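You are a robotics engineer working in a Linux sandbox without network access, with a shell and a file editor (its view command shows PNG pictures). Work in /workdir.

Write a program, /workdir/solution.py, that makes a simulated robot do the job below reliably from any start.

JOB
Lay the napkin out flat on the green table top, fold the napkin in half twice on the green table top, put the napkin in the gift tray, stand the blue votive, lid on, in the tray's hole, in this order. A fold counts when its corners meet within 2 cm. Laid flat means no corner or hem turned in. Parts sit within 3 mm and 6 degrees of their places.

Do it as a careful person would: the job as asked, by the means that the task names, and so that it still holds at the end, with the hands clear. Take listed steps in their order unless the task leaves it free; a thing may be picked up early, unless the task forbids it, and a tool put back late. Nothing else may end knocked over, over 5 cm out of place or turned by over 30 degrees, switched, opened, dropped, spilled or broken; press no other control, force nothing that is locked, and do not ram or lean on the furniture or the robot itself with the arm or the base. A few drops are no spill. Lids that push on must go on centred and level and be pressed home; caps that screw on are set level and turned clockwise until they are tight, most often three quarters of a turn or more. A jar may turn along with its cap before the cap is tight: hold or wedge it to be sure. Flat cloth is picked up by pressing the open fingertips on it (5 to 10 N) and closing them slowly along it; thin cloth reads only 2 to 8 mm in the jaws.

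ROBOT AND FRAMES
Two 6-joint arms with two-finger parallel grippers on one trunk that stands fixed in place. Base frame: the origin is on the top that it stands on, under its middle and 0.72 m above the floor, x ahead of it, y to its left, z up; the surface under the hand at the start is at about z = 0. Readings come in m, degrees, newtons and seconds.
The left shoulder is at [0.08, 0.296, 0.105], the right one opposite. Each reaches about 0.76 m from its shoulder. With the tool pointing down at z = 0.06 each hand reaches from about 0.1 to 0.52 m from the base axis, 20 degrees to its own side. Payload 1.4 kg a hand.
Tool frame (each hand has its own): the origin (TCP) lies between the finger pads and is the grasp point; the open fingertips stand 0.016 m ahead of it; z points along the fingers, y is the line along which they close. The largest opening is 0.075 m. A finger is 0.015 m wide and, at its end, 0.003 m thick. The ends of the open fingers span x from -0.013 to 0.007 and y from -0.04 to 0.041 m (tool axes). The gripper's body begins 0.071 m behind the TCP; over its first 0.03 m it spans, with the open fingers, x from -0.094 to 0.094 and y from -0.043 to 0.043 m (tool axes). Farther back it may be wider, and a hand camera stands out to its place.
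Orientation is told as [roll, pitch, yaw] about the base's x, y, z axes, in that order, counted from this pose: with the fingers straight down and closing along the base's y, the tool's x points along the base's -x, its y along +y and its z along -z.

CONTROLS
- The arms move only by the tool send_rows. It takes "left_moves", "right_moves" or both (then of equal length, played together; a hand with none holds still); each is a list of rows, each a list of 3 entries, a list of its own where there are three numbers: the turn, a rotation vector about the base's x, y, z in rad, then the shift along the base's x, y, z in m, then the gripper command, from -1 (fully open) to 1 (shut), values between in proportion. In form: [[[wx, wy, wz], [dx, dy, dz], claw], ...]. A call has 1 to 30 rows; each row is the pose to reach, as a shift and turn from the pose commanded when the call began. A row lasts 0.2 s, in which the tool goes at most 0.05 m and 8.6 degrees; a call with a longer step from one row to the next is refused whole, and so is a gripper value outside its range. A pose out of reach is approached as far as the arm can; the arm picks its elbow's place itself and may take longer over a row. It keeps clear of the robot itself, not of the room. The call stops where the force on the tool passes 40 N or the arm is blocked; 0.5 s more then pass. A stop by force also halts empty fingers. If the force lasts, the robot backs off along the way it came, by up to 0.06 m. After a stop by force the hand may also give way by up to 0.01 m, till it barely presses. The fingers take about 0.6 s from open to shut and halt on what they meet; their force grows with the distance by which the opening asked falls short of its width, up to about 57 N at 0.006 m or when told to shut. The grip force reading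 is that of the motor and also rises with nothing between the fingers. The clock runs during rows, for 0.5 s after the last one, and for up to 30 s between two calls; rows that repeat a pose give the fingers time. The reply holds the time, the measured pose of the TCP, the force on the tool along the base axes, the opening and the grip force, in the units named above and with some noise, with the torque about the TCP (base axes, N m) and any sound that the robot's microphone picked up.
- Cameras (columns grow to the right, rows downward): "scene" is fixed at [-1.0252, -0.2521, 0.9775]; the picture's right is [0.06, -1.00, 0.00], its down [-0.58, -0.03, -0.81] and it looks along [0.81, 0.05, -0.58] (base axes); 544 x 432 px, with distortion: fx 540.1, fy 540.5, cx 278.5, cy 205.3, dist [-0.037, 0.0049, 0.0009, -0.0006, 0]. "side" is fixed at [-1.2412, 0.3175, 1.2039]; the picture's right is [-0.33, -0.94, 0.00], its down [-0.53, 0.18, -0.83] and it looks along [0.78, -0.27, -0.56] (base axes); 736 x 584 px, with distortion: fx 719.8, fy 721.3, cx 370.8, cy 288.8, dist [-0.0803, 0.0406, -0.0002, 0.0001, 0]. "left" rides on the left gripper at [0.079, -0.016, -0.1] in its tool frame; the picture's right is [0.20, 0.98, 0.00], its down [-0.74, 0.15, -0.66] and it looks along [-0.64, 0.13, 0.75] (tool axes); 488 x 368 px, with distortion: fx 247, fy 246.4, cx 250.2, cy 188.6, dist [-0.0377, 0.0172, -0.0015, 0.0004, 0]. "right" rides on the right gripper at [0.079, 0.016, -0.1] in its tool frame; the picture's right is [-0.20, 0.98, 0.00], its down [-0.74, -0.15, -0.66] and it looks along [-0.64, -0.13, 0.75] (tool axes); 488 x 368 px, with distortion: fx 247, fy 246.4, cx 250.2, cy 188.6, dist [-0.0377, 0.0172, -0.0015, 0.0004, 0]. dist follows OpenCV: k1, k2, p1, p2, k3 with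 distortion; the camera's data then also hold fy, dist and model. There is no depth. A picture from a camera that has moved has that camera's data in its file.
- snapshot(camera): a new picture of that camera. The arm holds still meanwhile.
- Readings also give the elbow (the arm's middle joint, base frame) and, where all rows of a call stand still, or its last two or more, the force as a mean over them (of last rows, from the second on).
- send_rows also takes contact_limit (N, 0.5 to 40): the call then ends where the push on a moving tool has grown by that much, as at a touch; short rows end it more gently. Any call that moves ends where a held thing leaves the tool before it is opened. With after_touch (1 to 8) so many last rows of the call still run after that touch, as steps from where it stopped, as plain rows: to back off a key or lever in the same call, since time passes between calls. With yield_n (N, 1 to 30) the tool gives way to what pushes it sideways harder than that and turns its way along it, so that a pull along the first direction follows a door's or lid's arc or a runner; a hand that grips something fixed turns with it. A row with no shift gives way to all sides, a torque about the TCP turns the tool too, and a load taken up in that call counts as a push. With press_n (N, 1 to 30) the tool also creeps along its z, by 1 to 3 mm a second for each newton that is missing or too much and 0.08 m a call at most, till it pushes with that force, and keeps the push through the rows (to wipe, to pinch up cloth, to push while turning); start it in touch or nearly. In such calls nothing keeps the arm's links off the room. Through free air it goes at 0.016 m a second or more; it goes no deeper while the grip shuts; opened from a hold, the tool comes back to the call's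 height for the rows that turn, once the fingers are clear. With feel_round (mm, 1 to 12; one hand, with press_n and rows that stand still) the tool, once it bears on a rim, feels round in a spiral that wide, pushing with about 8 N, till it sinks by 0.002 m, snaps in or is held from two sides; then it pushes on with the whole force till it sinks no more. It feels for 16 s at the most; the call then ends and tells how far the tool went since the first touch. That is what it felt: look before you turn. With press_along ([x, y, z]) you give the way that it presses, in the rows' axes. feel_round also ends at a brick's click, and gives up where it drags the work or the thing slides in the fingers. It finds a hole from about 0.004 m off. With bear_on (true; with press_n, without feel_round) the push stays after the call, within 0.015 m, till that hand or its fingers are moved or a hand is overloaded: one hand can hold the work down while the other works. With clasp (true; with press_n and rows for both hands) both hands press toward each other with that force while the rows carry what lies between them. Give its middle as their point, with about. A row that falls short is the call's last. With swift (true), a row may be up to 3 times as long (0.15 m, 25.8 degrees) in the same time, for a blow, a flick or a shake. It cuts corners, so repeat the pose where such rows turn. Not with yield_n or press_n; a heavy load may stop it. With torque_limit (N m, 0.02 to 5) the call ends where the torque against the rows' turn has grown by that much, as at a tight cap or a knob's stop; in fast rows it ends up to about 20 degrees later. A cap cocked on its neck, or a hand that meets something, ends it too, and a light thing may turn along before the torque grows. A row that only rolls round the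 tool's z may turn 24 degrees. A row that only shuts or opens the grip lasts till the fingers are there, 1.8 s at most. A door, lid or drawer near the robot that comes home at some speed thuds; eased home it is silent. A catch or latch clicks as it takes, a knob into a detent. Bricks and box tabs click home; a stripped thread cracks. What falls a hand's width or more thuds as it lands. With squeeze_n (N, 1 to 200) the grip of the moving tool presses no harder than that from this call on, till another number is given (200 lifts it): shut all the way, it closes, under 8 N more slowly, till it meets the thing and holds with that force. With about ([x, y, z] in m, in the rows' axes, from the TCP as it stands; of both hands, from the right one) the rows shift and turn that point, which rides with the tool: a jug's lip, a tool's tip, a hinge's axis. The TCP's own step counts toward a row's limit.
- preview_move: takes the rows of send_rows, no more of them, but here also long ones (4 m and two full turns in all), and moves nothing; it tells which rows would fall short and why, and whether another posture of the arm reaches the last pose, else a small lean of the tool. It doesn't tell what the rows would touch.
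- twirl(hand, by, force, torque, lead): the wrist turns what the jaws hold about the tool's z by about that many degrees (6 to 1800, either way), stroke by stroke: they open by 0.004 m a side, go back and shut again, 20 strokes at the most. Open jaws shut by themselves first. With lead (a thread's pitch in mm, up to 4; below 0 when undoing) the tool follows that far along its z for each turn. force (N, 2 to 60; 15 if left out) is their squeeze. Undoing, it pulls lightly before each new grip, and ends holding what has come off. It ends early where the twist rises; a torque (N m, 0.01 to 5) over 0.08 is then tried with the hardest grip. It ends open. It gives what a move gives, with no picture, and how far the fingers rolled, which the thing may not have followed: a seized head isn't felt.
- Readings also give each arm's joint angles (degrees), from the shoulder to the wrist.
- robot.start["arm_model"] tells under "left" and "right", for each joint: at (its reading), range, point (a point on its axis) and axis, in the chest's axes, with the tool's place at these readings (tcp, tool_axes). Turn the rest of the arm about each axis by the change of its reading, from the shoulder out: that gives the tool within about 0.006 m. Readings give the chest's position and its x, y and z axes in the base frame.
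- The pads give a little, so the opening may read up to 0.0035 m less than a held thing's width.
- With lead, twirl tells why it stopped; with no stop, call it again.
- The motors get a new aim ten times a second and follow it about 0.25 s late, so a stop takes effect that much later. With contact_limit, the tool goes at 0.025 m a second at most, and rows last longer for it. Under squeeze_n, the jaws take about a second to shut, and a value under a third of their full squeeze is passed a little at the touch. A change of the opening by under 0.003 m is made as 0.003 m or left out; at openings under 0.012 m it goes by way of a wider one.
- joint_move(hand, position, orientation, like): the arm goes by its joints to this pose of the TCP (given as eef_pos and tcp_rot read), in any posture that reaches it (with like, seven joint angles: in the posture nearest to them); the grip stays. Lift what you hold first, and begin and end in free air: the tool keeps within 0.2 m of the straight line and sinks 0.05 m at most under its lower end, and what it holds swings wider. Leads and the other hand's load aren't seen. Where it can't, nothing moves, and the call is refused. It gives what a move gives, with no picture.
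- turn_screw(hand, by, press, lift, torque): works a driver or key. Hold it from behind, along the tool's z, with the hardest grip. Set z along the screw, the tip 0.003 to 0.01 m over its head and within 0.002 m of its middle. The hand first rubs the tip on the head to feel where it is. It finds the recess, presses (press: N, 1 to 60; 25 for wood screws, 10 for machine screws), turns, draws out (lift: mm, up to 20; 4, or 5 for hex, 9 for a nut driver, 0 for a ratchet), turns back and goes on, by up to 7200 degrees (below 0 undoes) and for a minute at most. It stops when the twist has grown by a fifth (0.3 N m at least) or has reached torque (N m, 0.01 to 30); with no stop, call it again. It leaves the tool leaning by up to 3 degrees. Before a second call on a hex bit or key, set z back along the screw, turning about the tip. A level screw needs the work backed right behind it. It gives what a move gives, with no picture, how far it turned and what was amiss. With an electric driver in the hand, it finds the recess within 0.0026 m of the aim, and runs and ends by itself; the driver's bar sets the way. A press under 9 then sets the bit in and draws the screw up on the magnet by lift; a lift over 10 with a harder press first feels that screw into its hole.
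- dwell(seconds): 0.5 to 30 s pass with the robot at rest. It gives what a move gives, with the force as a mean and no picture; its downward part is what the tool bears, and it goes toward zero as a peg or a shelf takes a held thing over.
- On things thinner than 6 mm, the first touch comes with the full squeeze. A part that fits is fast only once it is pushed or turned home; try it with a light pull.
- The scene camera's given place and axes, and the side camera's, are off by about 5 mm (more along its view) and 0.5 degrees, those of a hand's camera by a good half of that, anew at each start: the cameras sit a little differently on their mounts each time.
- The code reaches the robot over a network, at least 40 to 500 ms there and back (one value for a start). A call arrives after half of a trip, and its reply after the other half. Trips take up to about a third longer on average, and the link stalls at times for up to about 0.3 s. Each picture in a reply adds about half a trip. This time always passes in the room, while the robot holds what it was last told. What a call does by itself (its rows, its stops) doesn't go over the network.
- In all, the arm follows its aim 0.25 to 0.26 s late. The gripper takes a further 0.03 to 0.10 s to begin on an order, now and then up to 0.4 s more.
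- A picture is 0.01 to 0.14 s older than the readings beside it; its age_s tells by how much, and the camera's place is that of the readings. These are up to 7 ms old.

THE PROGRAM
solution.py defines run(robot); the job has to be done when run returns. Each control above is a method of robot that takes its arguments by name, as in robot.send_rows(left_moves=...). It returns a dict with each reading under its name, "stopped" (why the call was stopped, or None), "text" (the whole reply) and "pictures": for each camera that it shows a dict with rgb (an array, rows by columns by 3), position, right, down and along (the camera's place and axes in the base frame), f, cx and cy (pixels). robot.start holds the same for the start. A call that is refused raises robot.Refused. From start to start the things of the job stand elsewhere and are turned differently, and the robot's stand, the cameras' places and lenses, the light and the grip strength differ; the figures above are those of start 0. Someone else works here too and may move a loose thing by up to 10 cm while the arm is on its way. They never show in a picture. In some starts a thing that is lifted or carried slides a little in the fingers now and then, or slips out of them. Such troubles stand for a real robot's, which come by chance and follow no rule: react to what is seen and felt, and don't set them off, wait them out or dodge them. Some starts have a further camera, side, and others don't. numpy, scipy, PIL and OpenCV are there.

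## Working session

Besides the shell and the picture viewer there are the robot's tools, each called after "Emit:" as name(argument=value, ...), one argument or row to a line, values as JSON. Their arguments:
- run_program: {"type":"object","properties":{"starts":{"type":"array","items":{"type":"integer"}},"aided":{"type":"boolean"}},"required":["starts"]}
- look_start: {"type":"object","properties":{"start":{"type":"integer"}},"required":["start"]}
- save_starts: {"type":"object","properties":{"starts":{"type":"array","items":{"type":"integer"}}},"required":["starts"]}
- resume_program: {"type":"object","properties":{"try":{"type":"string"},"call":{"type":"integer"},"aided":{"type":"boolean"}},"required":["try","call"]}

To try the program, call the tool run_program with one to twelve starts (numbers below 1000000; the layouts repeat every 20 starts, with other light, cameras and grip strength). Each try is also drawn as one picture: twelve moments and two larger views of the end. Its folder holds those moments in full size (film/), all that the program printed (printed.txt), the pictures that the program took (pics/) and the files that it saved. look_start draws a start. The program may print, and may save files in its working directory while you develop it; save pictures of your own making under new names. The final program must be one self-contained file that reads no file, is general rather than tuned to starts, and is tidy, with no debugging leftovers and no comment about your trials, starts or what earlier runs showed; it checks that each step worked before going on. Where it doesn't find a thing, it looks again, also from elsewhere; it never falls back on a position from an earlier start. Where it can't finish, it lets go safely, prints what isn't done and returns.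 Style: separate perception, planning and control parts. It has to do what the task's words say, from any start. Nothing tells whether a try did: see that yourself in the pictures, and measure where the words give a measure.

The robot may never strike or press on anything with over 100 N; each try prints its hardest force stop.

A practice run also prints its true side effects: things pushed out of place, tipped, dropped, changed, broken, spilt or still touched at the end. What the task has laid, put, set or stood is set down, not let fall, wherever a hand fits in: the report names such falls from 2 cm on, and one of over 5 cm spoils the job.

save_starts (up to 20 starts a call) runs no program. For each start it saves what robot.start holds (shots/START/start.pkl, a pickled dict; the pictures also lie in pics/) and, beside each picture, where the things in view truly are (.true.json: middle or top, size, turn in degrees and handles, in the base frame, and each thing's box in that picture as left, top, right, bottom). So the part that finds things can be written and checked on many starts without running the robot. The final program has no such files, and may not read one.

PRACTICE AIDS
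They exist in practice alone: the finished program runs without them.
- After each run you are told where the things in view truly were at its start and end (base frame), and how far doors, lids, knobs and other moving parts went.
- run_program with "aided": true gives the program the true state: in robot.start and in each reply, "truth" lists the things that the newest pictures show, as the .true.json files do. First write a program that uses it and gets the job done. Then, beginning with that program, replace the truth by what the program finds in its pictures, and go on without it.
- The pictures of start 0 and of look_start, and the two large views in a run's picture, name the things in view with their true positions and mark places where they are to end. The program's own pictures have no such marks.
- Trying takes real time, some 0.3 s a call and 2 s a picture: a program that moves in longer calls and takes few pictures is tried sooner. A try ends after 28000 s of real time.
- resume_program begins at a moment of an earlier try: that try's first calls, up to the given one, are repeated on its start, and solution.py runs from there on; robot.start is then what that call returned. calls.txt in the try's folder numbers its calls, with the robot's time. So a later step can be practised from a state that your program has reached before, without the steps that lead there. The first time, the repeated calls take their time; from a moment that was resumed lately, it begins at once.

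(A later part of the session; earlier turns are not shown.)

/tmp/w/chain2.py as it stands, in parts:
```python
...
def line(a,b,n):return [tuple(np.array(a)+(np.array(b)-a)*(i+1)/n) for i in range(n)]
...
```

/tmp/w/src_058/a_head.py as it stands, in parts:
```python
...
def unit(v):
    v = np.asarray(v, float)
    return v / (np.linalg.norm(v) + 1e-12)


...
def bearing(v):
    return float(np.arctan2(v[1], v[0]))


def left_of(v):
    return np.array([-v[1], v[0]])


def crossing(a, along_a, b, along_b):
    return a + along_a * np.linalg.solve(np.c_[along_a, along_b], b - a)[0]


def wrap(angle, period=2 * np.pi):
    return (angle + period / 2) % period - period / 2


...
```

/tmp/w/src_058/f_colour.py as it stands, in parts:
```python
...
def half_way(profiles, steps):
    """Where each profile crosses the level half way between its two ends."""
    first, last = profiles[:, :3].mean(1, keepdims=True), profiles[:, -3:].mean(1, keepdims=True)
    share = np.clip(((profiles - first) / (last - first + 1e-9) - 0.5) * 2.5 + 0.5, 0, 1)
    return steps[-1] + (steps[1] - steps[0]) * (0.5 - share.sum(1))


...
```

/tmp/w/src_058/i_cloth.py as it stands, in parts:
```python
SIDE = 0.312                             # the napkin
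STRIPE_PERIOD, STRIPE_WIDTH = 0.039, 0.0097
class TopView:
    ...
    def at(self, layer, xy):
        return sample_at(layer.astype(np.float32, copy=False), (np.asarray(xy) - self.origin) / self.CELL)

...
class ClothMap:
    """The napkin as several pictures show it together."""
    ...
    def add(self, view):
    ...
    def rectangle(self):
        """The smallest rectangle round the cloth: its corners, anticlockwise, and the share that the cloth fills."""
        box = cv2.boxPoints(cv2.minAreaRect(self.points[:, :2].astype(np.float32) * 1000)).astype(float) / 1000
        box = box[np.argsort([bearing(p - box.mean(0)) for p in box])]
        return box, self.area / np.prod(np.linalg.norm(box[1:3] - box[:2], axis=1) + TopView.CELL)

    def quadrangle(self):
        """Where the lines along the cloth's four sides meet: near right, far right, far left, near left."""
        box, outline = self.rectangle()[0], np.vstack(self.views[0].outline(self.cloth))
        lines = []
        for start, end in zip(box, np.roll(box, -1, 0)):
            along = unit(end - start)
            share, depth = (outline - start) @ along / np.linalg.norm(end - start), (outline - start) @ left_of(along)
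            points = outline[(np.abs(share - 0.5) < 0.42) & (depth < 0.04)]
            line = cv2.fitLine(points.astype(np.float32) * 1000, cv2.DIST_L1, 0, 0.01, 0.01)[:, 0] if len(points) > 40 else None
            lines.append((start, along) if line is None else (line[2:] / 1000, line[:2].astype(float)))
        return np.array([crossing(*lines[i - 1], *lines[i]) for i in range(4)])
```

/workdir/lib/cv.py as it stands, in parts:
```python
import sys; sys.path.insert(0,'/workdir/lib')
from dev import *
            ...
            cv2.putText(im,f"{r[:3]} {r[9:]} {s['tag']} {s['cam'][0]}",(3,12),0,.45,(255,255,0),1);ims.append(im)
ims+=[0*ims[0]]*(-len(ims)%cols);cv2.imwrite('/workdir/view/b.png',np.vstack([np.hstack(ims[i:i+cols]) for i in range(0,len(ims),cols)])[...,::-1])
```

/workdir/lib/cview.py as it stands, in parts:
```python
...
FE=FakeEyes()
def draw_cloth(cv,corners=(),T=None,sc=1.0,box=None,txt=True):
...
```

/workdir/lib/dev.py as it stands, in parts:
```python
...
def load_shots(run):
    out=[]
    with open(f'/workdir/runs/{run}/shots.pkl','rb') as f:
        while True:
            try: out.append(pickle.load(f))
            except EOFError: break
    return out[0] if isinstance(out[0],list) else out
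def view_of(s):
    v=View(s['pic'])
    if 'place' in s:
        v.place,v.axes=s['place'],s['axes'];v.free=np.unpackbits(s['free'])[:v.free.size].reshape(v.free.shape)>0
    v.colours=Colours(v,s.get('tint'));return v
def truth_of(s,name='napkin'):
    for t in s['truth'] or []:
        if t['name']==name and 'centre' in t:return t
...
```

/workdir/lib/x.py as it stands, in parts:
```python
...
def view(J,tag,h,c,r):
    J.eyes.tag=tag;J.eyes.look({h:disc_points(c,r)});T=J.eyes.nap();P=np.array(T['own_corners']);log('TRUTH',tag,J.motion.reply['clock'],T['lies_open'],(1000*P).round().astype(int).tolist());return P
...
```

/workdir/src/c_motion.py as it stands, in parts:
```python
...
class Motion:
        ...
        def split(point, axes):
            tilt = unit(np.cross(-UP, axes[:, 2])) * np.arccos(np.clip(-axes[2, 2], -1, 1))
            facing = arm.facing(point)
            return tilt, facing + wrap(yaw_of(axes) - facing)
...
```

```bash
cd /workdir; cat > lib/tp.py <<'E'
import sys; sys.path.insert(0,'/workdir/lib')
from cview import *
# usage: tp.py cols scale run:tag ...  top views of every picture with the fused outline
cols,sc=int(sys.argv[1]),float(sys.argv[2]);ims=[]
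for a in sys.argv[3:]:
    r,_,tag=a.partition(':');S=[s for s in load_shots(r) if s['tag']==tag and s['cam']!='scene']
    M=ClothMap([.2,0],.4,FE.open_table)
    for s in S:M.add(view_of(s))
    q=M.quadrangle();c=q.mean(0);hx,hy=np.ptp(q,axis=0)/2+.025;T=truth_of(S[-1]);print(a,(1000*q).round().astype(int).tolist(),T and (1000*np.array(T['centre'])).round())
    for cv,s in zip(M.views,S):
        im=draw_cloth(cv,T=truth_of(s),sc=sc);N=im.shape[0]
        px=lambda p:(int(N-1-(p[1]-cv.origin[1])*1000*sc),int(N-1-(p[0]-cv.origin[0])*1000*sc))
        for i in range(4):cv2.line(im,px(q[i-1]),px(q[i]),(255,255,0),1)
        a_,b_=px(c+[hx,hy]),px(c-[hx,hy]);im=np.ascontiguousarray(im[a_[1]:b_[1],a_[0]:b_[0]])
        cv2.putText(im,f"{r[:3]} {r[9:]} {tag} {s['cam'][0]} {(1000*cv.view.place).round().astype(int)}",(3,12),0,.45,(255,255,0),1);ims.append(im)
h,w=np.max([i.shape[:2] for i in ims],0);ims=[np.pad(i,((0,h-i.shape[0]),(0,w-i.shape[1]),(0,0))) for i in ims]
ims+=[0*ims[0]]*(-len(ims)%cols);cv2.imwrite('/workdir/view/b.png',np.vstack([np.hstack(ims[i:i+cols]) for i in range(0,len(ims),cols)])[...,::-1])
E
grep -n "SURVEY" runs/064_start114/log.txt runs/044_start4/log.txt runs/054_start106/log.txt | cut -c1-110; python3 lib/tp.py 3 1.7 068_start114:s0 064_start114:s0 054_start106:s5
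```

```text
runs/064_start114/log.txt:1:SURVEY s0 t162 #5 views 3 area 0.51 [155, 310, 155, 325] 0.49 0.97O1:- 0.91O0:- 0.
runs/044_start4/log.txt:1:SURVEY s0 t297 #6 views 3 area 1.01 [324, 311, 302, 314] 0.96 0.95O1:1 0.90W1:3 0.54
runs/044_start4/log.txt:7:SURVEY s1 t336 #21 views 3 area 0.53 [160, 322, 156, 323] 0.51 0.96O1:- 0.73O0:2 0.7
runs/044_start4/log.txt:18:SURVEY s2 t384 #43 views 2 area 0.31 [161, 169, 187, 177] 0.29 0.91O0:1 0.78W1:- 0.
runs/054_start106/log.txt:1:SURVEY s0 t5 #4 views 2 area 0.25 [120, 221, 89, 259] 0.23 0.56O1:- 0.41W0:- 0.17O
runs/054_start106/log.txt:7:SURVEY s1 t39 #19 views 3 area 0.48 [134, 300, 212, 302] 0.47 0.82O0:1 0.04O0:0
runs/054_start106/log.txt:12:SURVEY s2 t75 #33 views 3 area 0.55 [186, 250, 238, 323] 0.53 0.50O0:1 0.29W0:-
runs/054_start106/log.txt:17:SURVEY s3 t109 #47 views 3 area 0.62 [232, 302, 220, 287] 0.6 0.88W1:0 0.27O1:-
runs/054_start106/log.txt:22:SURVEY s4 t142 #61 views 3 area 0.54 [209, 212, 227, 287] 0.52 0.70W1:0
runs/054_start106/log.txt:28:SURVEY s5 t184 #78 views 3 area 0.54 [226, 263, 175, 280] 0.53 0.55O0:1 0.36O0:- 
runs/054_start106/log.txt:34:SURVEY s6 t211 #89 views 2 area 0.58 [236, 270, 177, 290] 0.56 0.64O0:1 0.38W1:0 
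runs/054_start106/log.txt:39:SURVEY s7 t244 #103 views 3 area 0.92 [296, 301, 314, 293] 0.88 0.80W0:3 0.60O0:1
runs/054_start106/log.txt:46:SURVEY s8 t277 #117 views 3 area 0.52 [163, 312, 159, 313] 0.5 0.94O1:2 0.81W1:- 
runs/054_start106/log.txt:53:SURVEY s9 t314 #134 views 2 area 0.27 [169, 157, 164, 161] 0.26 0.94O1:- 0.91O0:-
runs/054_start106/log.txt:57:SURVEY s10 t350 #148 views 2 area 0.27 [166, 157, 169, 158] 0.26 0.97O1:- 0.93O0:
068_start114:s0 [[135, -160], [293, -157], [288, 150], [135, 171]] [215.  -2.   3.]
064_start114:s0 [[136, -162], [291, -154], [288, 156], [133, 163]] [215.  -2.   3.]
054_start106:s5 [[259, -156], [453, -39], [281, 160], [123, 88]] [296.  17.   9.]
```

View /workdir/view/b.png

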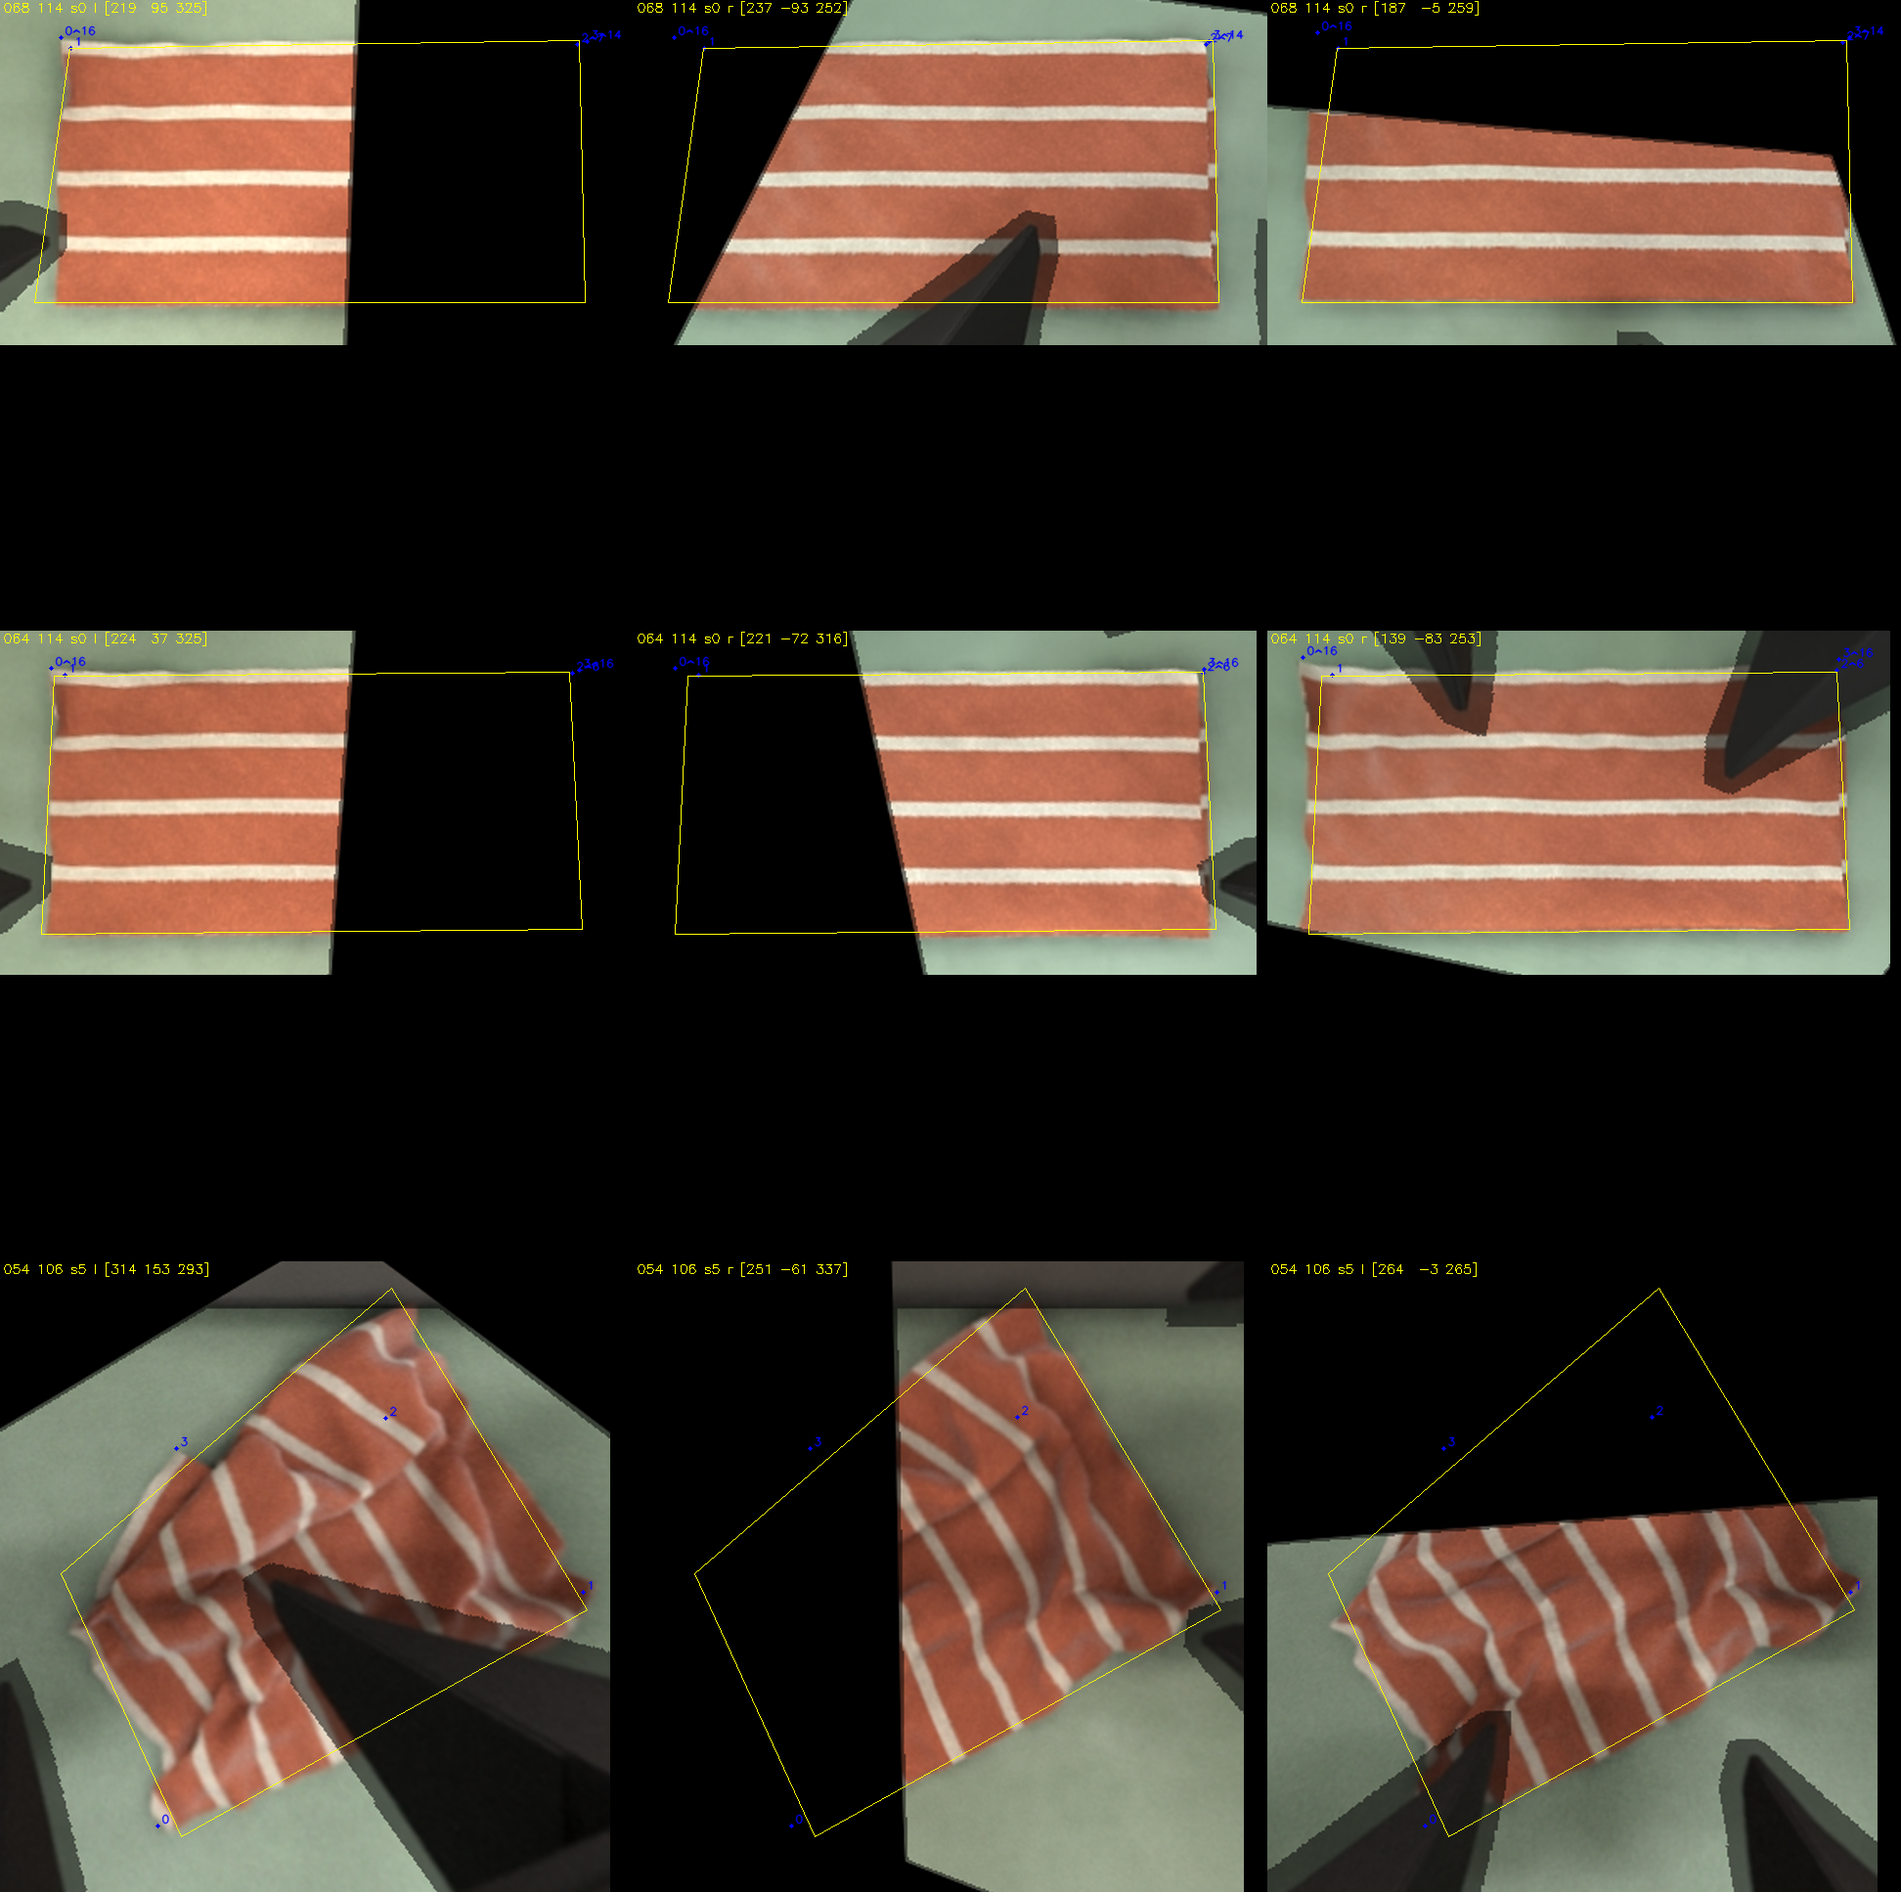

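```bash
cd /workdir; cat src/h_eyes.py src/e_viewplan.py; grep -n "def half_way" -A12 src/*.py; grep -H "SURVEY" runs/0[4-7]*/log.txt | awk '{for(i=1;i<=NF;i++)if($i=="area")a=$(i+1); if((a>0.47&&a<0.58)||a>0.9||(a>.24&&a<.32))print}' | cut -c1-100 | grep -v " s0 t[0-9] " | head -70
```

```text
class Eyes:
    """Takes pictures and hands them on with true camera poses, colours and the robot masked out."""

    def __init__(self, motion, start):
        self.motion = motion
        self.tints = {}
        self.scene = self._prepare("scene", start["pictures"]["scene"])
        extent = table_extent(self.scene, self.scene.colours)
        self.room = Room(extent[1] - 0.02, [arm.chain.foot for arm in motion.arms.values()])
        self.cameras = {}
        for hand, arm in motion.arms.items():
            arm.room = self.room
            self.cameras[hand] = HandCamera(View(start["pictures"][hand]), *arm.chain.pose(motion.read_joints(hand)))
        self.calibration = Calibration(motion.arms, self.cameras, extent)
        for hand in HANDS:
            self._prepare(hand, start["pictures"][hand])

    def _prepare(self, camera, picture):
        view, motion = View(picture), self.motion
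        if camera in HANDS:
            opening = float(motion.reading(camera, "opening"))
            view.free = self.cameras[camera].free_pixels(opening)
        view.colours = Colours(view, self.tints.get(camera, self.tints.get("scene")))
        self.tints[camera] = view.colours.tint
        if camera in HANDS:
            q = self.calibration.joints_of(camera, motion.read_joints(camera), view)
            self.calibration.add_picture(camera, q, opening, view, view.colours)
            if len(self.calibration.sightings) > 2:
                self.room.table_back = self.calibration.extent[1]
        for hand, arm in motion.arms.items():
            seen = arm.chain.ball_link < (3 if hand == camera else 6)
            view.cover_balls(arm.chain.state(motion.joints(hand), arm.base)[4][seen], arm.chain.ball_radius[seen])
        return view

    def picture(self, camera):
        return self._prepare(camera, self.motion.robot.snapshot(camera=camera)["pictures"][camera])

    def look(self, targets, **wishes):
        """Takes each hand to where it sees its targets well, and returns their views."""
        motion = self.motion
        postures = {h: motion.aimed_joints(h) for h in HANDS}
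        for hand, points in targets.items():
            neighbour = motion.arms[OTHER[hand]].balls(postures[OTHER[hand]])
            postures[hand] = best_lookout(motion.arms[hand], self.cameras[hand], points, motion.joints(hand), neighbour, **wishes)
        motion.travel({h: postures[h] for h in targets}, FULL_OPENING)
        return [self.picture(h) for h in targets]

    def open_table(self, points, eye):
        """Which points lie on the table, and are not hidden from `eye` by the mast or the arms' feet."""
        x, y = points[..., 0], points[..., 1]
        x0, x1, y0, y1 = self.calibration.extent
        free = (x > x0 + 0.005) & (x < x1 - 0.005) & (y > y0 + 0.005) & (y < y1 - 0.005)
        for arm in self.motion.arms.values():
            free &= (np.abs(x - arm.chain.foot[0]) > 0.039) | (np.abs(y - arm.chain.foot[1]) > 0.104)
        for z in (0.0, 0.02, 0.04):
            shadow = eye[:2] * z / (z - eye[2])
            free &= np.hypot(x - shadow[0], y - shadow[1]) > (Room.MAST_FOOT_RADIUS + 0.003) * eye[2] / (eye[2] - z)
        return free
def disc_points(centre, radius, z=0.0):
    ring = [np.asarray(centre[:2]) + r * heading(a) for r, n in ((radius, 12), (radius / 2, 6))
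            for a in np.linspace(0, 2 * np.pi, n, endpoint=False)]
    return np.array([at_height(p, z) for p in ring + [centre]])


def best_lookout(arm, camera, targets, q_now, neighbour, lowest=0.10, sharp=900.0):
    """Joint angles from which the hand's camera sees most of `targets`, large and from above.
    `neighbour` holds the other arm's balls, which may also block the sight;
    `sharp` is the resolution in pixels a metre beyond which nothing is gained."""
    chain, view = arm.chain, camera.model
    free = camera.free_pixels(FULL_OPENING, margin=9).astype(np.uint8)
    free[[0, -1]], free[:, [0, -1]] = 0, 0
    room = cv2.distanceTransform(free, cv2.DIST_L2, 3) - cv2.distanceTransform(1 - free, cv2.DIST_L2, 3)
    mount_place, mount_axes = camera.mount()

    def worth(q):
        position, axes = chain.pose(q)
        position = position + arm.base
        place = position + axes @ mount_place
        sight = targets - place[:, None]
        pixels = view.pixels(sight @ axes @ mount_axes.T)
        index = np.clip(np.rint(pixels).astype(int), 0, view.size - 1)
        inside = room[index[..., 1], index[..., 0]] - np.abs(pixels - index).sum(-1)
        distance = np.linalg.norm(sight, axis=2)
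        steep = np.clip(-sight[..., 2] / distance, 0, 1)
        quality = np.minimum(view.lens[0, 0] * steep / distance / sharp, 1.0) ** 0.6 * steep
        reach = np.einsum("nbk,ntk->nbt", neighbour - place[:, None], sight / distance[..., None])
        aside = np.sum((neighbour - place[:, None]) ** 2, -1)[..., None] - reach ** 2
        blocked = np.any((aside < chain.ball_radius[:, None] ** 2) & (reach > 0) & (reach < distance[:, None]), axis=1)
        value = np.mean(quality * ~blocked * np.clip(inside / 14, 0, 1) + 0.001 * np.minimum(inside, 0).clip(-200), 1)
        low = np.minimum((position + axes @ TIP)[:, 2] - 0.04 * np.abs(axes[:, 2, 1]), place[:, 2] - 0.03)
        tight = np.maximum.reduce([0.015 - arm.clearance(q, neighbour), lowest - low,
                                   0.1 * (axes[:, 2, 2] + 0.45), np.zeros(len(q))])
        return value - 20 * tight - 0.02 * np.abs(q - q_now).max(1)

    random = np.random.default_rng(0)
    low, high = arm.limits()
    low, high = low + 0.03, high - 0.03
    middle = arm.guess(targets.mean(0)) + np.radians([0, -10, -15, 0, 0, 0])
    pool = np.clip(middle + random.normal(size=(2500, 6)) * np.radians([30, 25, 25, 20, 25, 70]), low, high)
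    for spread in (14, 9, 6, 4, 2.5, 1.5):
        best = pool[np.argsort(-worth(pool))[:16]]
        scatter = random.normal(size=(480, 6)) * np.radians(spread) * [0.7, 0.7, 0.7, 1, 1, 2]
        pool = np.vstack([best, np.clip(np.repeat(best, 30, 0) + scatter, low, high)])
    return pool[np.argmax(worth(pool))]
src/f_colour.py:41:def half_way(profiles, steps):
src/f_colour.py-42-    """Where each profile crosses the level half way between its two ends."""
src/f_colour.py-43-    first, last = profiles[:, :3].mean(1, keepdims=True), profiles[:, -3:].mean(1, keepdims=True)
src/f_colour.py-44-    share = np.clip(((profiles - first) / (last - first + 1e-9) - 0.5) * 2.5 + 0.5, 0, 1)
src/f_colour.py-45-    return steps[-1] + (steps[1] - steps[0]) * (0.5 - share.sum(1))
src/f_colour.py-46-
src/f_colour.py-47-
src/f_colour.py-48-def table_borders(view, colours):
src/f_colour.py-49-    """Straight pieces of the table's outline, as pairs of rays in the camera's axes and a length
src/f_colour.py-50-    in pixels. Seen from above, the table lies to the left of each."""
src/f_colour.py-51-    mask = cv2.morphologyEx(colours.table.astype(np.uint8), cv2.MORPH_OPEN, np.ones((5, 5), np.uint8))
src/f_colour.py-52-    usable = ndimage.binary_erosion(view.free, iterations=5)
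src/f_colour.py-53-    steps, found = np.arange(-5, 5.1, 0.5), []
runs/042_start4/log.txt:SURVEY s0 t298 #8 views 4 area 1.01 [321, 310, 305, 314] 0.96 0.97O1:1 0.93W
runs/042_start4/log.txt:SURVEY s1 t337 #22 views 3 area 0.53 [162, 324, 158, 324] 0.5 0.98O1:- 0.89O
runs/042_start4/log.txt:SURVEY s2 t385 #38 views 2 area 0.28 [171, 173, 171, 151] 0.26 0.92W0:- 0.57
runs/042_start4/log.txt:SURVEY s3 t419 #50 views 2 area 0.27 [170, 168, 168, 148] 0.26 0.95W0:- 0.32
runs/043_start4/log.txt:SURVEY s0 t297 #7 views 4 area 1.01 [324, 309, 300, 313] 0.96 0.96O1:1 0.95W
runs/043_start4/log.txt:SURVEY s1 t318 #16 views 4 area 1.00 [321, 308, 307, 316] 0.96 0.99O1:1 0.79
runs/043_start4/log.txt:SURVEY s2 t366 #39 views 2 area 0.49 [319, 159, 287, 157] 0.5 0.82O1:- 0.54W
runs/044_start4/log.txt:SURVEY s0 t297 #6 views 3 area 1.01 [324, 311, 302, 314] 0.96 0.95O1:1 0.90W
runs/044_start4/log.txt:SURVEY s1 t336 #21 views 3 area 0.53 [160, 322, 156, 323] 0.51 0.96O1:- 0.73
runs/044_start4/log.txt:SURVEY s2 t384 #43 views 2 area 0.31 [161, 169, 187, 177] 0.29 0.91O0:1 0.78
runs/054_start106/log.txt:SURVEY s1 t39 #19 views 3 area 0.48 [134, 300, 212, 302] 0.47 0.82O0:1 0.0
runs/054_start106/log.txt:SURVEY s2 t75 #33 views 3 area 0.55 [186, 250, 238, 323] 0.53 0.50O0:1 0.2
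runs/054_start106/log.txt:SURVEY s4 t142 #61 views 3 area 0.54 [209, 212, 227, 287] 0.52 0.70W1:0
runs/054_start106/log.txt:SURVEY s5 t184 #78 views 3 area 0.54 [226, 263, 175, 280] 0.53 0.55O0:1 0.
runs/054_start106/log.txt:SURVEY s7 t244 #103 views 3 area 0.92 [296, 301, 314, 293] 0.88 0.80W0:3 0
runs/054_start106/log.txt:SURVEY s8 t277 #117 views 3 area 0.52 [163, 312, 159, 313] 0.5 0.94O1:2 0.
runs/054_start106/log.txt:SURVEY s9 t314 #134 views 2 area 0.27 [169, 157, 164, 161] 0.26 0.94O1:- 0
runs/054_start106/log.txt:SURVEY s10 t350 #148 views 2 area 0.27 [166, 157, 169, 158] 0.26 0.97O1:- 
runs/054_start107/log.txt:SURVEY s1 t39 #19 views 3 area 0.52 [45, 429, 280, 302] 0.5 0.84O0:1 0.31W
runs/054_start107/log.txt:SURVEY s4 t128 #59 views 4 area 0.48 [151, 319, 189, 253] 0.45 0.95W1:3 0.
runs/054_start108/log.txt:SURVEY s2 t76 #35 views 3 area 0.55 [222, 252, 203, 247] 0.53 0.93O0:- 0.6
runs/054_start108/log.txt:SURVEY s3 t107 #50 views 2 area 0.52 [234, 252, 262, 167] 0.48 0.86O1:2 0.
runs/054_start108/log.txt:SURVEY s5 t190 #83 views 3 area 0.51 [153, 265, 230, 285] 0.49 0.43W1:0 0.
runs/054_start108/log.txt:SURVEY s6 t224 #98 views 3 area 0.50 [332, 67, 327, 265] 0.49 0.86W0:3 0.6
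runs/054_start108/log.txt:SURVEY s7 t246 #108 views 3 area 0.51 [326, 47, 340, 264] 0.49 0.73W0:3 0.
runs/054_start109/log.txt:SURVEY s1 t46 #21 views 4 area 0.51 [128, 343, 245, 221] 0.51 0.96O0:1 0.4
runs/054_start109/log.txt:SURVEY s7 t300 #114 views 2 area 0.50 [268, 192, 247, 210] 0.48 0.75W0:- 0
runs/054_start110/log.txt:SURVEY s6 t250 #95 views 3 area 0.51 [225, 292, 143, 258] 0.5 0.61W1:0 0.4
runs/054_start110/log.txt:SURVEY s7 t300 #115 views 3 area 0.31 [155, 191, 132, 304] 0.32 0.35W1:0 0
runs/054_start111/log.txt:SURVEY s1 t38 #19 views 3 area 0.30 [111, 286, 116, 234] 0.3 0.78O0:1 0.32
runs/054_start111/log.txt:SURVEY s2 t72 #34 views 3 area 0.49 [163, 270, 300, 281] 0.49 0.89O0:1 0.7
runs/054_start111/log.txt:SURVEY s3 t95 #42 views 3 area 0.48 [163, 247, 306, 293] 0.49 0.92O0:1 0.9
runs/054_start111/log.txt:SURVEY s4 t131 #56 views 3 area 0.52 [189, 281, 195, 256] 0.52 0.65O0:1 0.
runs/054_start111/log.txt:SURVEY s5 t168 #71 views 3 area 0.52 [196, 266, 201, 262] 0.52 0.95O0:1 0.
runs/054_start111/log.txt:SURVEY s7 t241 #101 views 3 area 0.92 [312, 269, 307, 317] 0.9 0.91O1:2 0.
runs/054_start111/log.txt:SURVEY s8 t274 #115 views 3 area 0.50 [157, 319, 152, 309] 0.49 0.45O0:- 0
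runs/056_start111/log.txt:SURVEY s1 t39 #19 views 3 area 0.51 [260, 323, 280, 239] 0.49 0.94O0:1 0.2
runs/056_start111/log.txt:SURVEY s2 t58 #28 views 3 area 0.50 [268, 345, 279, 238] 0.49 0.97O0:1 0.3
runs/056_start111/log.txt:SURVEY s3 t80 #40 views 3 area 0.51 [223, 340, 285, 245] 0.5 0.94O0:1 0.91
runs/056_start111/log.txt:SURVEY s5 t145 #70 views 3 area 0.55 [199, 210, 242, 361] 0.53 0.53O0:2 0.
runs/056_start112/log.txt:SURVEY s1 t42 #19 views 3 area 0.49 [188, 242, 248, 308] 0.48 0.90O0:1 0.5
runs/056_start112/log.txt:SURVEY s4 t152 #66 views 3 area 0.52 [272, 168, 215, 307] 0.5 0.67O1:2 0.6
runs/056_start112/log.txt:SURVEY s5 t166 #76 views 3 area 0.52 [275, 169, 213, 311] 0.5 0.81W0:0 0.4
runs/056_start114/log.txt:SURVEY s5 t186 #81 views 3 area 0.25 [145, 183, 135, 222] 0.23 0.68O1:- 0.
runs/056_start116/log.txt:SURVEY s2 t64 #35 views 3 area 0.25 [90, 269, 88, 298] 0.24 0.90O1:2 0.47O
runs/056_start116/log.txt:SURVEY s4 t133 #64 views 3 area 0.53 [221, 395, 142, 344] 0.5 0.92O1:2 0.8
runs/056_start116/log.txt:SURVEY s5 t154 #74 views 2 area 0.53 [211, 376, 141, 373] 0.51 0.94O0:1 0.
runs/056_start116/log.txt:SURVEY s9 t296 #135 views 3 area 0.25 [144, 175, 155, 146] 0.24 0.96O1:- 0
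runs/056_start116/log.txt:SURVEY s10 t332 #148 views 2 area 0.25 [147, 177, 159, 147] 0.25 0.94O1:- 
runs/056_start117/log.txt:SURVEY s1 t39 #19 views 3 area 0.28 [79, 280, 126, 295] 0.26 0.93O1:2 0.77
runs/056_start117/log.txt:SURVEY s3 t101 #45 views 2 area 0.26 [106, 287, 87, 267] 0.24 0.83W0:3 0.7
runs/056_start118/log.txt:SURVEY s2 t74 #34 views 2 area 0.26 [193, 148, 186, 124] 0.26 0.41W0:- 0.3
runs/056_start118/log.txt:SURVEY s3 t117 #49 views 3 area 0.51 [137, 302, 293, 214] 0.48 0.99O1:2 0.
runs/056_start118/log.txt:SURVEY s6 t241 #96 views 3 area 0.93 [280, 314, 302, 306] 0.89 0.65O1:2 0.
runs/057_start114/log.txt:SURVEY s0 t103 #24 views 2 area 0.96 [298, 318, 311, 295] 0.93 0.67O0:1 0.
runs/058_start111/log.txt:SURVEY s2 t37 #22 views 2 area 0.29 [118, 222, 160, 246] 0.28 0.83O1:1 0.6
runs/058_start111/log.txt:SURVEY s4 t110 #58 views 3 area 0.31 [346, 383, 121, 34] 0.31 0.81O1:2 0.7
runs/058_start112/log.txt:SURVEY s1 t42 #20 views 3 area 0.51 [112, 283, 301, 280] 0.49 0.88O0:1 0.6
runs/058_start114/log.txt:SURVEY s3 t129 #59 views 3 area 0.97 [308, 298, 310, 311] 0.93 0.86O0:1 0.
runs/058_start114/log.txt:SURVEY s4 t160 #73 views 3 area 0.51 [146, 312, 169, 311] 0.5 0.95O1:- 0.7
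runs/058_start114/log.txt:SURVEY s5 t206 #92 views 3 area 0.27 [164, 171, 177, 146] 0.27 0.84W0:- 0.
runs/058_start114/log.txt:SURVEY s6 t244 #106 views 3 area 0.28 [165, 174, 175, 149] 0.27 0.75W0:- 0
runs/058_start116/log.txt:SURVEY s5 t167 #76 views 3 area 0.30 [174, 255, 181, 148] 0.3 0.60O1:- 0.5
runs/058_start116/log.txt:SURVEY s7 t258 #114 views 4 area 0.98 [314, 293, 315, 316] 0.94 0.99O0:2 0
runs/058_start116/log.txt:SURVEY s10 t390 #169 views 3 area 0.26 [149, 141, 182, 164] 0.24 0.80O0:- 
runs/058_start116/log.txt:SURVEY s11 t428 #183 views 3 area 0.26 [146, 149, 174, 169] 0.25 0.72O0:- 
runs/058_start117/log.txt:SURVEY s2 t82 #39 views 4 area 0.94 [292, 315, 316, 292] 0.9 0.95W0:3 0.90
runs/058_start117/log.txt:SURVEY s6 t230 #105 views 3 area 0.92 [313, 298, 288, 303] 0.87 0.98O0:2 0
runs/058_start117/log.txt:SURVEY s7 t267 #121 views 3 area 0.91 [324, 300, 303, 279] 0.86 0.64O1:1 0
runs/058_start117/log.txt:SURVEY s9 t337 #156 views 4 area 0.91 [309, 300, 273, 305] 0.86 0.84O1:1 0
```

```bash
cd /workdir; python3 - <<'E'
s=open('src/i_cloth.py').read()
a=s.index('    def quadrangle')
s=s[:a]+'''    def side_points(self, start, end):
        """Points of the outline near that side of the rectangle, each from the picture that looks most squarely down on it."""
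        outward, depths = -left_of(unit(end - start)), np.arange(-0.004, 0.04, 0.001)
        thickness, steps = LAYER * min(SIDE ** 2 / self.area, 4), np.arange(-0.005, 0.0041, 0.0005)
        points = []
        for station in np.linspace(start, end, 36)[3:-3]:
            inside = self.views[0].at(self.cloth, station - depths[:, None] * outward) > 0.5
            if not inside.any():
                continue
            rough, sightings = station - depths[np.argmax(inside)] * outward, []
            for view in self.views:
                line = rough + np.arange(0.012, -0.008, -0.001)[:, None] * outward
                cloth = view.at(view.cloth, line) > 0.5
                if view.at(view.seen, line[3:]).min() > 0.5 and cloth.any() and not cloth[0]:
                    edge = line[np.argmax(cloth)]
                    slant = (edge - view.view.place[:2]) @ outward / view.view.place[2]
                    shift = half_way(view.at(view.red, edge + steps[:, None] * outward)[None], steps)[0]
                    sightings.append((abs(slant), edge + (shift - thickness * max(slant, 0.0)) * outward))
            points += [min(sightings, key=lambda sighting: sighting[0])[1]] if sightings else []
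        return np.array(points)

    def quadrangle(self):
        """Where the lines along the cloth's four sides meet: near right, far right, far left, near left."""
        box, lines = self.rectangle()[0], []
        for start, end in zip(box, np.roll(box, -1, 0)):
            points = self.side_points(start, end)
            line = cv2.fitLine(points.astype(np.float32) * 1000, cv2.DIST_L1, 0, 0.01, 0.01)[:, 0] if len(points) > 8 else None
            lines.append((start, unit(end - start)) if line is None else (line[2:] / 1000, line[:2].astype(float)))
        return np.array([crossing(*lines[i - 1], *lines[i]) for i in range(4)])
'''
s=s.replace('SIDE = 0.312                             # the napkin','SIDE, LAYER = 0.312, 0.0022              # the napkin, and how thick a layer of it lies')
open('src/i_cloth.py','w').write(s)
E
cat > /tmp/w/q.py <<'E'
import sys; sys.path.insert(0,'/workdir/lib')
from cview import *
mm=lambda x:(1000*np.asarray(x)).round().astype(int).tolist()
for a in sys.argv[1:]:
    r,_,tags=a.partition(':');A=load_shots(r)
    for tag in tags.split(','):
        S=[s for s in A if s['tag']==tag and s['cam']!='scene'];M=ClothMap([.2,0],.4,FE.open_table)
        for s in S:M.add(view_of(s))
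        t=time.time();q=M.quadrangle();t=time.time()-t;T=[truth_of(s) for s in S if truth_of(s)][-1];c=np.array(T['centre'][:2]);u=unit(q[3]-q[0])
        print(r,tag,mm(q),'sides',mm(np.linalg.norm(q-np.roll(q,-1,0),axis=1)),'mid-true',mm(np.array([-left_of(u),u])@(q.mean(0)-c)),'skew %.1f'%np.degrees(wrap(bearing(q[1]+q[2]-q[0]-q[3])-bearing(u)+np.pi/2)),'\n     true',mm(T['own_corners']),'%.2fs'%t)
E
python3 /tmp/w/q.py 068_start114:s0,s1 064_start114:s0 044_start4:s0,s1,s2 042_start4:s1,s2 054_start106:s7,s8,s9 054_start111:s8 058_start114:s3,s4,s5 058_start116:s7 072_start114:s0
```

```text
068_start114 s0 [[137, -159], [293, -156], [289, 148], [137, 169]] sides [157, 304, 153, 328] mid-true [-1, 3] skew -3.4 
     true [[291, 152, 16], [288, 149, 1], [289, -151, 7], [289, -151, 14]] 0.11s
068_start114 s1 [[110, -134], [271, -138], [267, 26], [101, 11]] sides [162, 164, 166, 145] mid-true [-2, 3] skew -1.4 
     true [[255, 18, 14], [243, 24, 2], [265, 10, 1], [263, -44, 1]] 0.12s
064_start114 s0 [[137, -161], [291, -152], [286, 154], [134, 160]] sides [154, 305, 153, 321] mid-true [-3, 2] skew -0.3 
     true [[290, 152, 16], [289, 149, 1], [289, -153, 6], [289, -151, 16]] 0.12s
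044_start4 s0 [[68, -155], [388, -147], [368, 162], [68, 159]] sides [320, 309, 300, 314] mid-true [-3, 1] skew 1.1 
     true [[71, -155, 1], [72, 159, 1], [360, 163, 1], [385, -147, 4]] 0.13s
044_start4 s1 [[129, -162], [287, -161], [281, 160], [128, 159]] sides [158, 321, 153, 320] mid-true [-2, -1] skew -0.0 
     true [[282, -158, 3], [281, 156, 1], [282, 159, 1], [285, -154, 6]] 0.13s
044_start4 s2 [[116, -143], [272, -131], [251, 33], [64, 22]] sides [157, 166, 187, 173] mid-true [4, -4] skew -13.7 
     true [[229, 30, 6], [179, 52, 1], [233, 18, 3], [252, 20, 1]] 0.09s
042_start4 s1 [[199, -207], [351, -154], [244, 151], [96, 100]] sides [161, 324, 156, 323] mid-true [-4, -1] skew 0.5 
     true [[348, -151, 3], [246, 145, 1], [246, 150, 1], [349, -145, 6]] 0.10s
042_start4 s2 [[141, -68], [306, -80], [301, 88], [131, 80]] sides [166, 168, 170, 149] mid-true [8, -4] skew -4.3 
     true [[302, 87, 4], [283, 76, 1], [269, 84, 1], [285, 90, 10]] 0.08s
054_start106 s7 [[42, -130], [333, -171], [370, 126], [64, 163]] sides [294, 300, 308, 294] mid-true [-3, 2] skew -3.1 
     true [[62, 158, 1], [60, -137, 1], [342, -136, 7], [368, 128, 1]] 0.11s
054_start106 s8 [[102, -155], [263, -167], [289, 140], [133, 156]] sides [161, 308, 157, 312] mid-true [0, -1] skew 0.8 
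     true [[281, 144, 3], [243, -161, 1], [260, -166, 9], [287, 140, 1]] 0.11s
054_start106 s9 [[106, -125], [275, -134], [275, 20], [115, 34]] sides [170, 155, 160, 159] mid-true [2, 0] skew -0.8 
     true [[265, 23, 3], [250, 19, 2], [273, 18, 1], [271, 19, 1]] 0.09s
054_start111 s8 [[104, -157], [256, -168], [266, 148], [116, 148]] sides [152, 316, 149, 305] mid-true [0, -1] skew 0.2 
     true [[264, 146, 4], [262, 142, 2], [247, -170, 4], [254, -159, 3]] 0.17s
058_start114 s3 [[60, -153], [362, -145], [378, 152], [70, 156]] sides [303, 298, 308, 310] mid-true [-4, 2] skew 2.3 
     true [[380, 148, 15], [72, 155, 1], [60, -143, 2], [367, -150, 3]] 0.10s
058_start114 s4 [[141, -156], [285, -156], [301, 152], [135, 154]] sides [144, 308, 166, 310] mid-true [-1, 0] skew -1.5 
     true [[301, 147, 18], [278, 155, 3], [289, -148, 5], [287, -157, 1]] 0.12s
058_start114 s5 [[105, -133], [270, -131], [265, 38], [92, 8]] sides [165, 169, 176, 142] mid-true [-2, 4] skew 0.3 
     true [[264, 19, 13], [219, 36, 2], [267, 9, 5], [266, -7, 1]] 0.12s
058_start116 s7 [[54, -165], [365, -152], [383, 139], [68, 149]] sides [311, 291, 315, 315] mid-true [-1, 0] skew 2.6 
     true [[380, 141, 1], [337, -138, 1], [57, -157, 8], [68, 154, 1]] 0.13s
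072_start114 s0 [[113, -149], [275, -131], [252, 27], [93, 1]] sides [163, 160, 161, 151] mid-true [-4, 3] skew 0.1 
     true [[250, 22, 4], [239, 23, 1], [257, 11, 1], [246, -28, 1]] 0.09s
```

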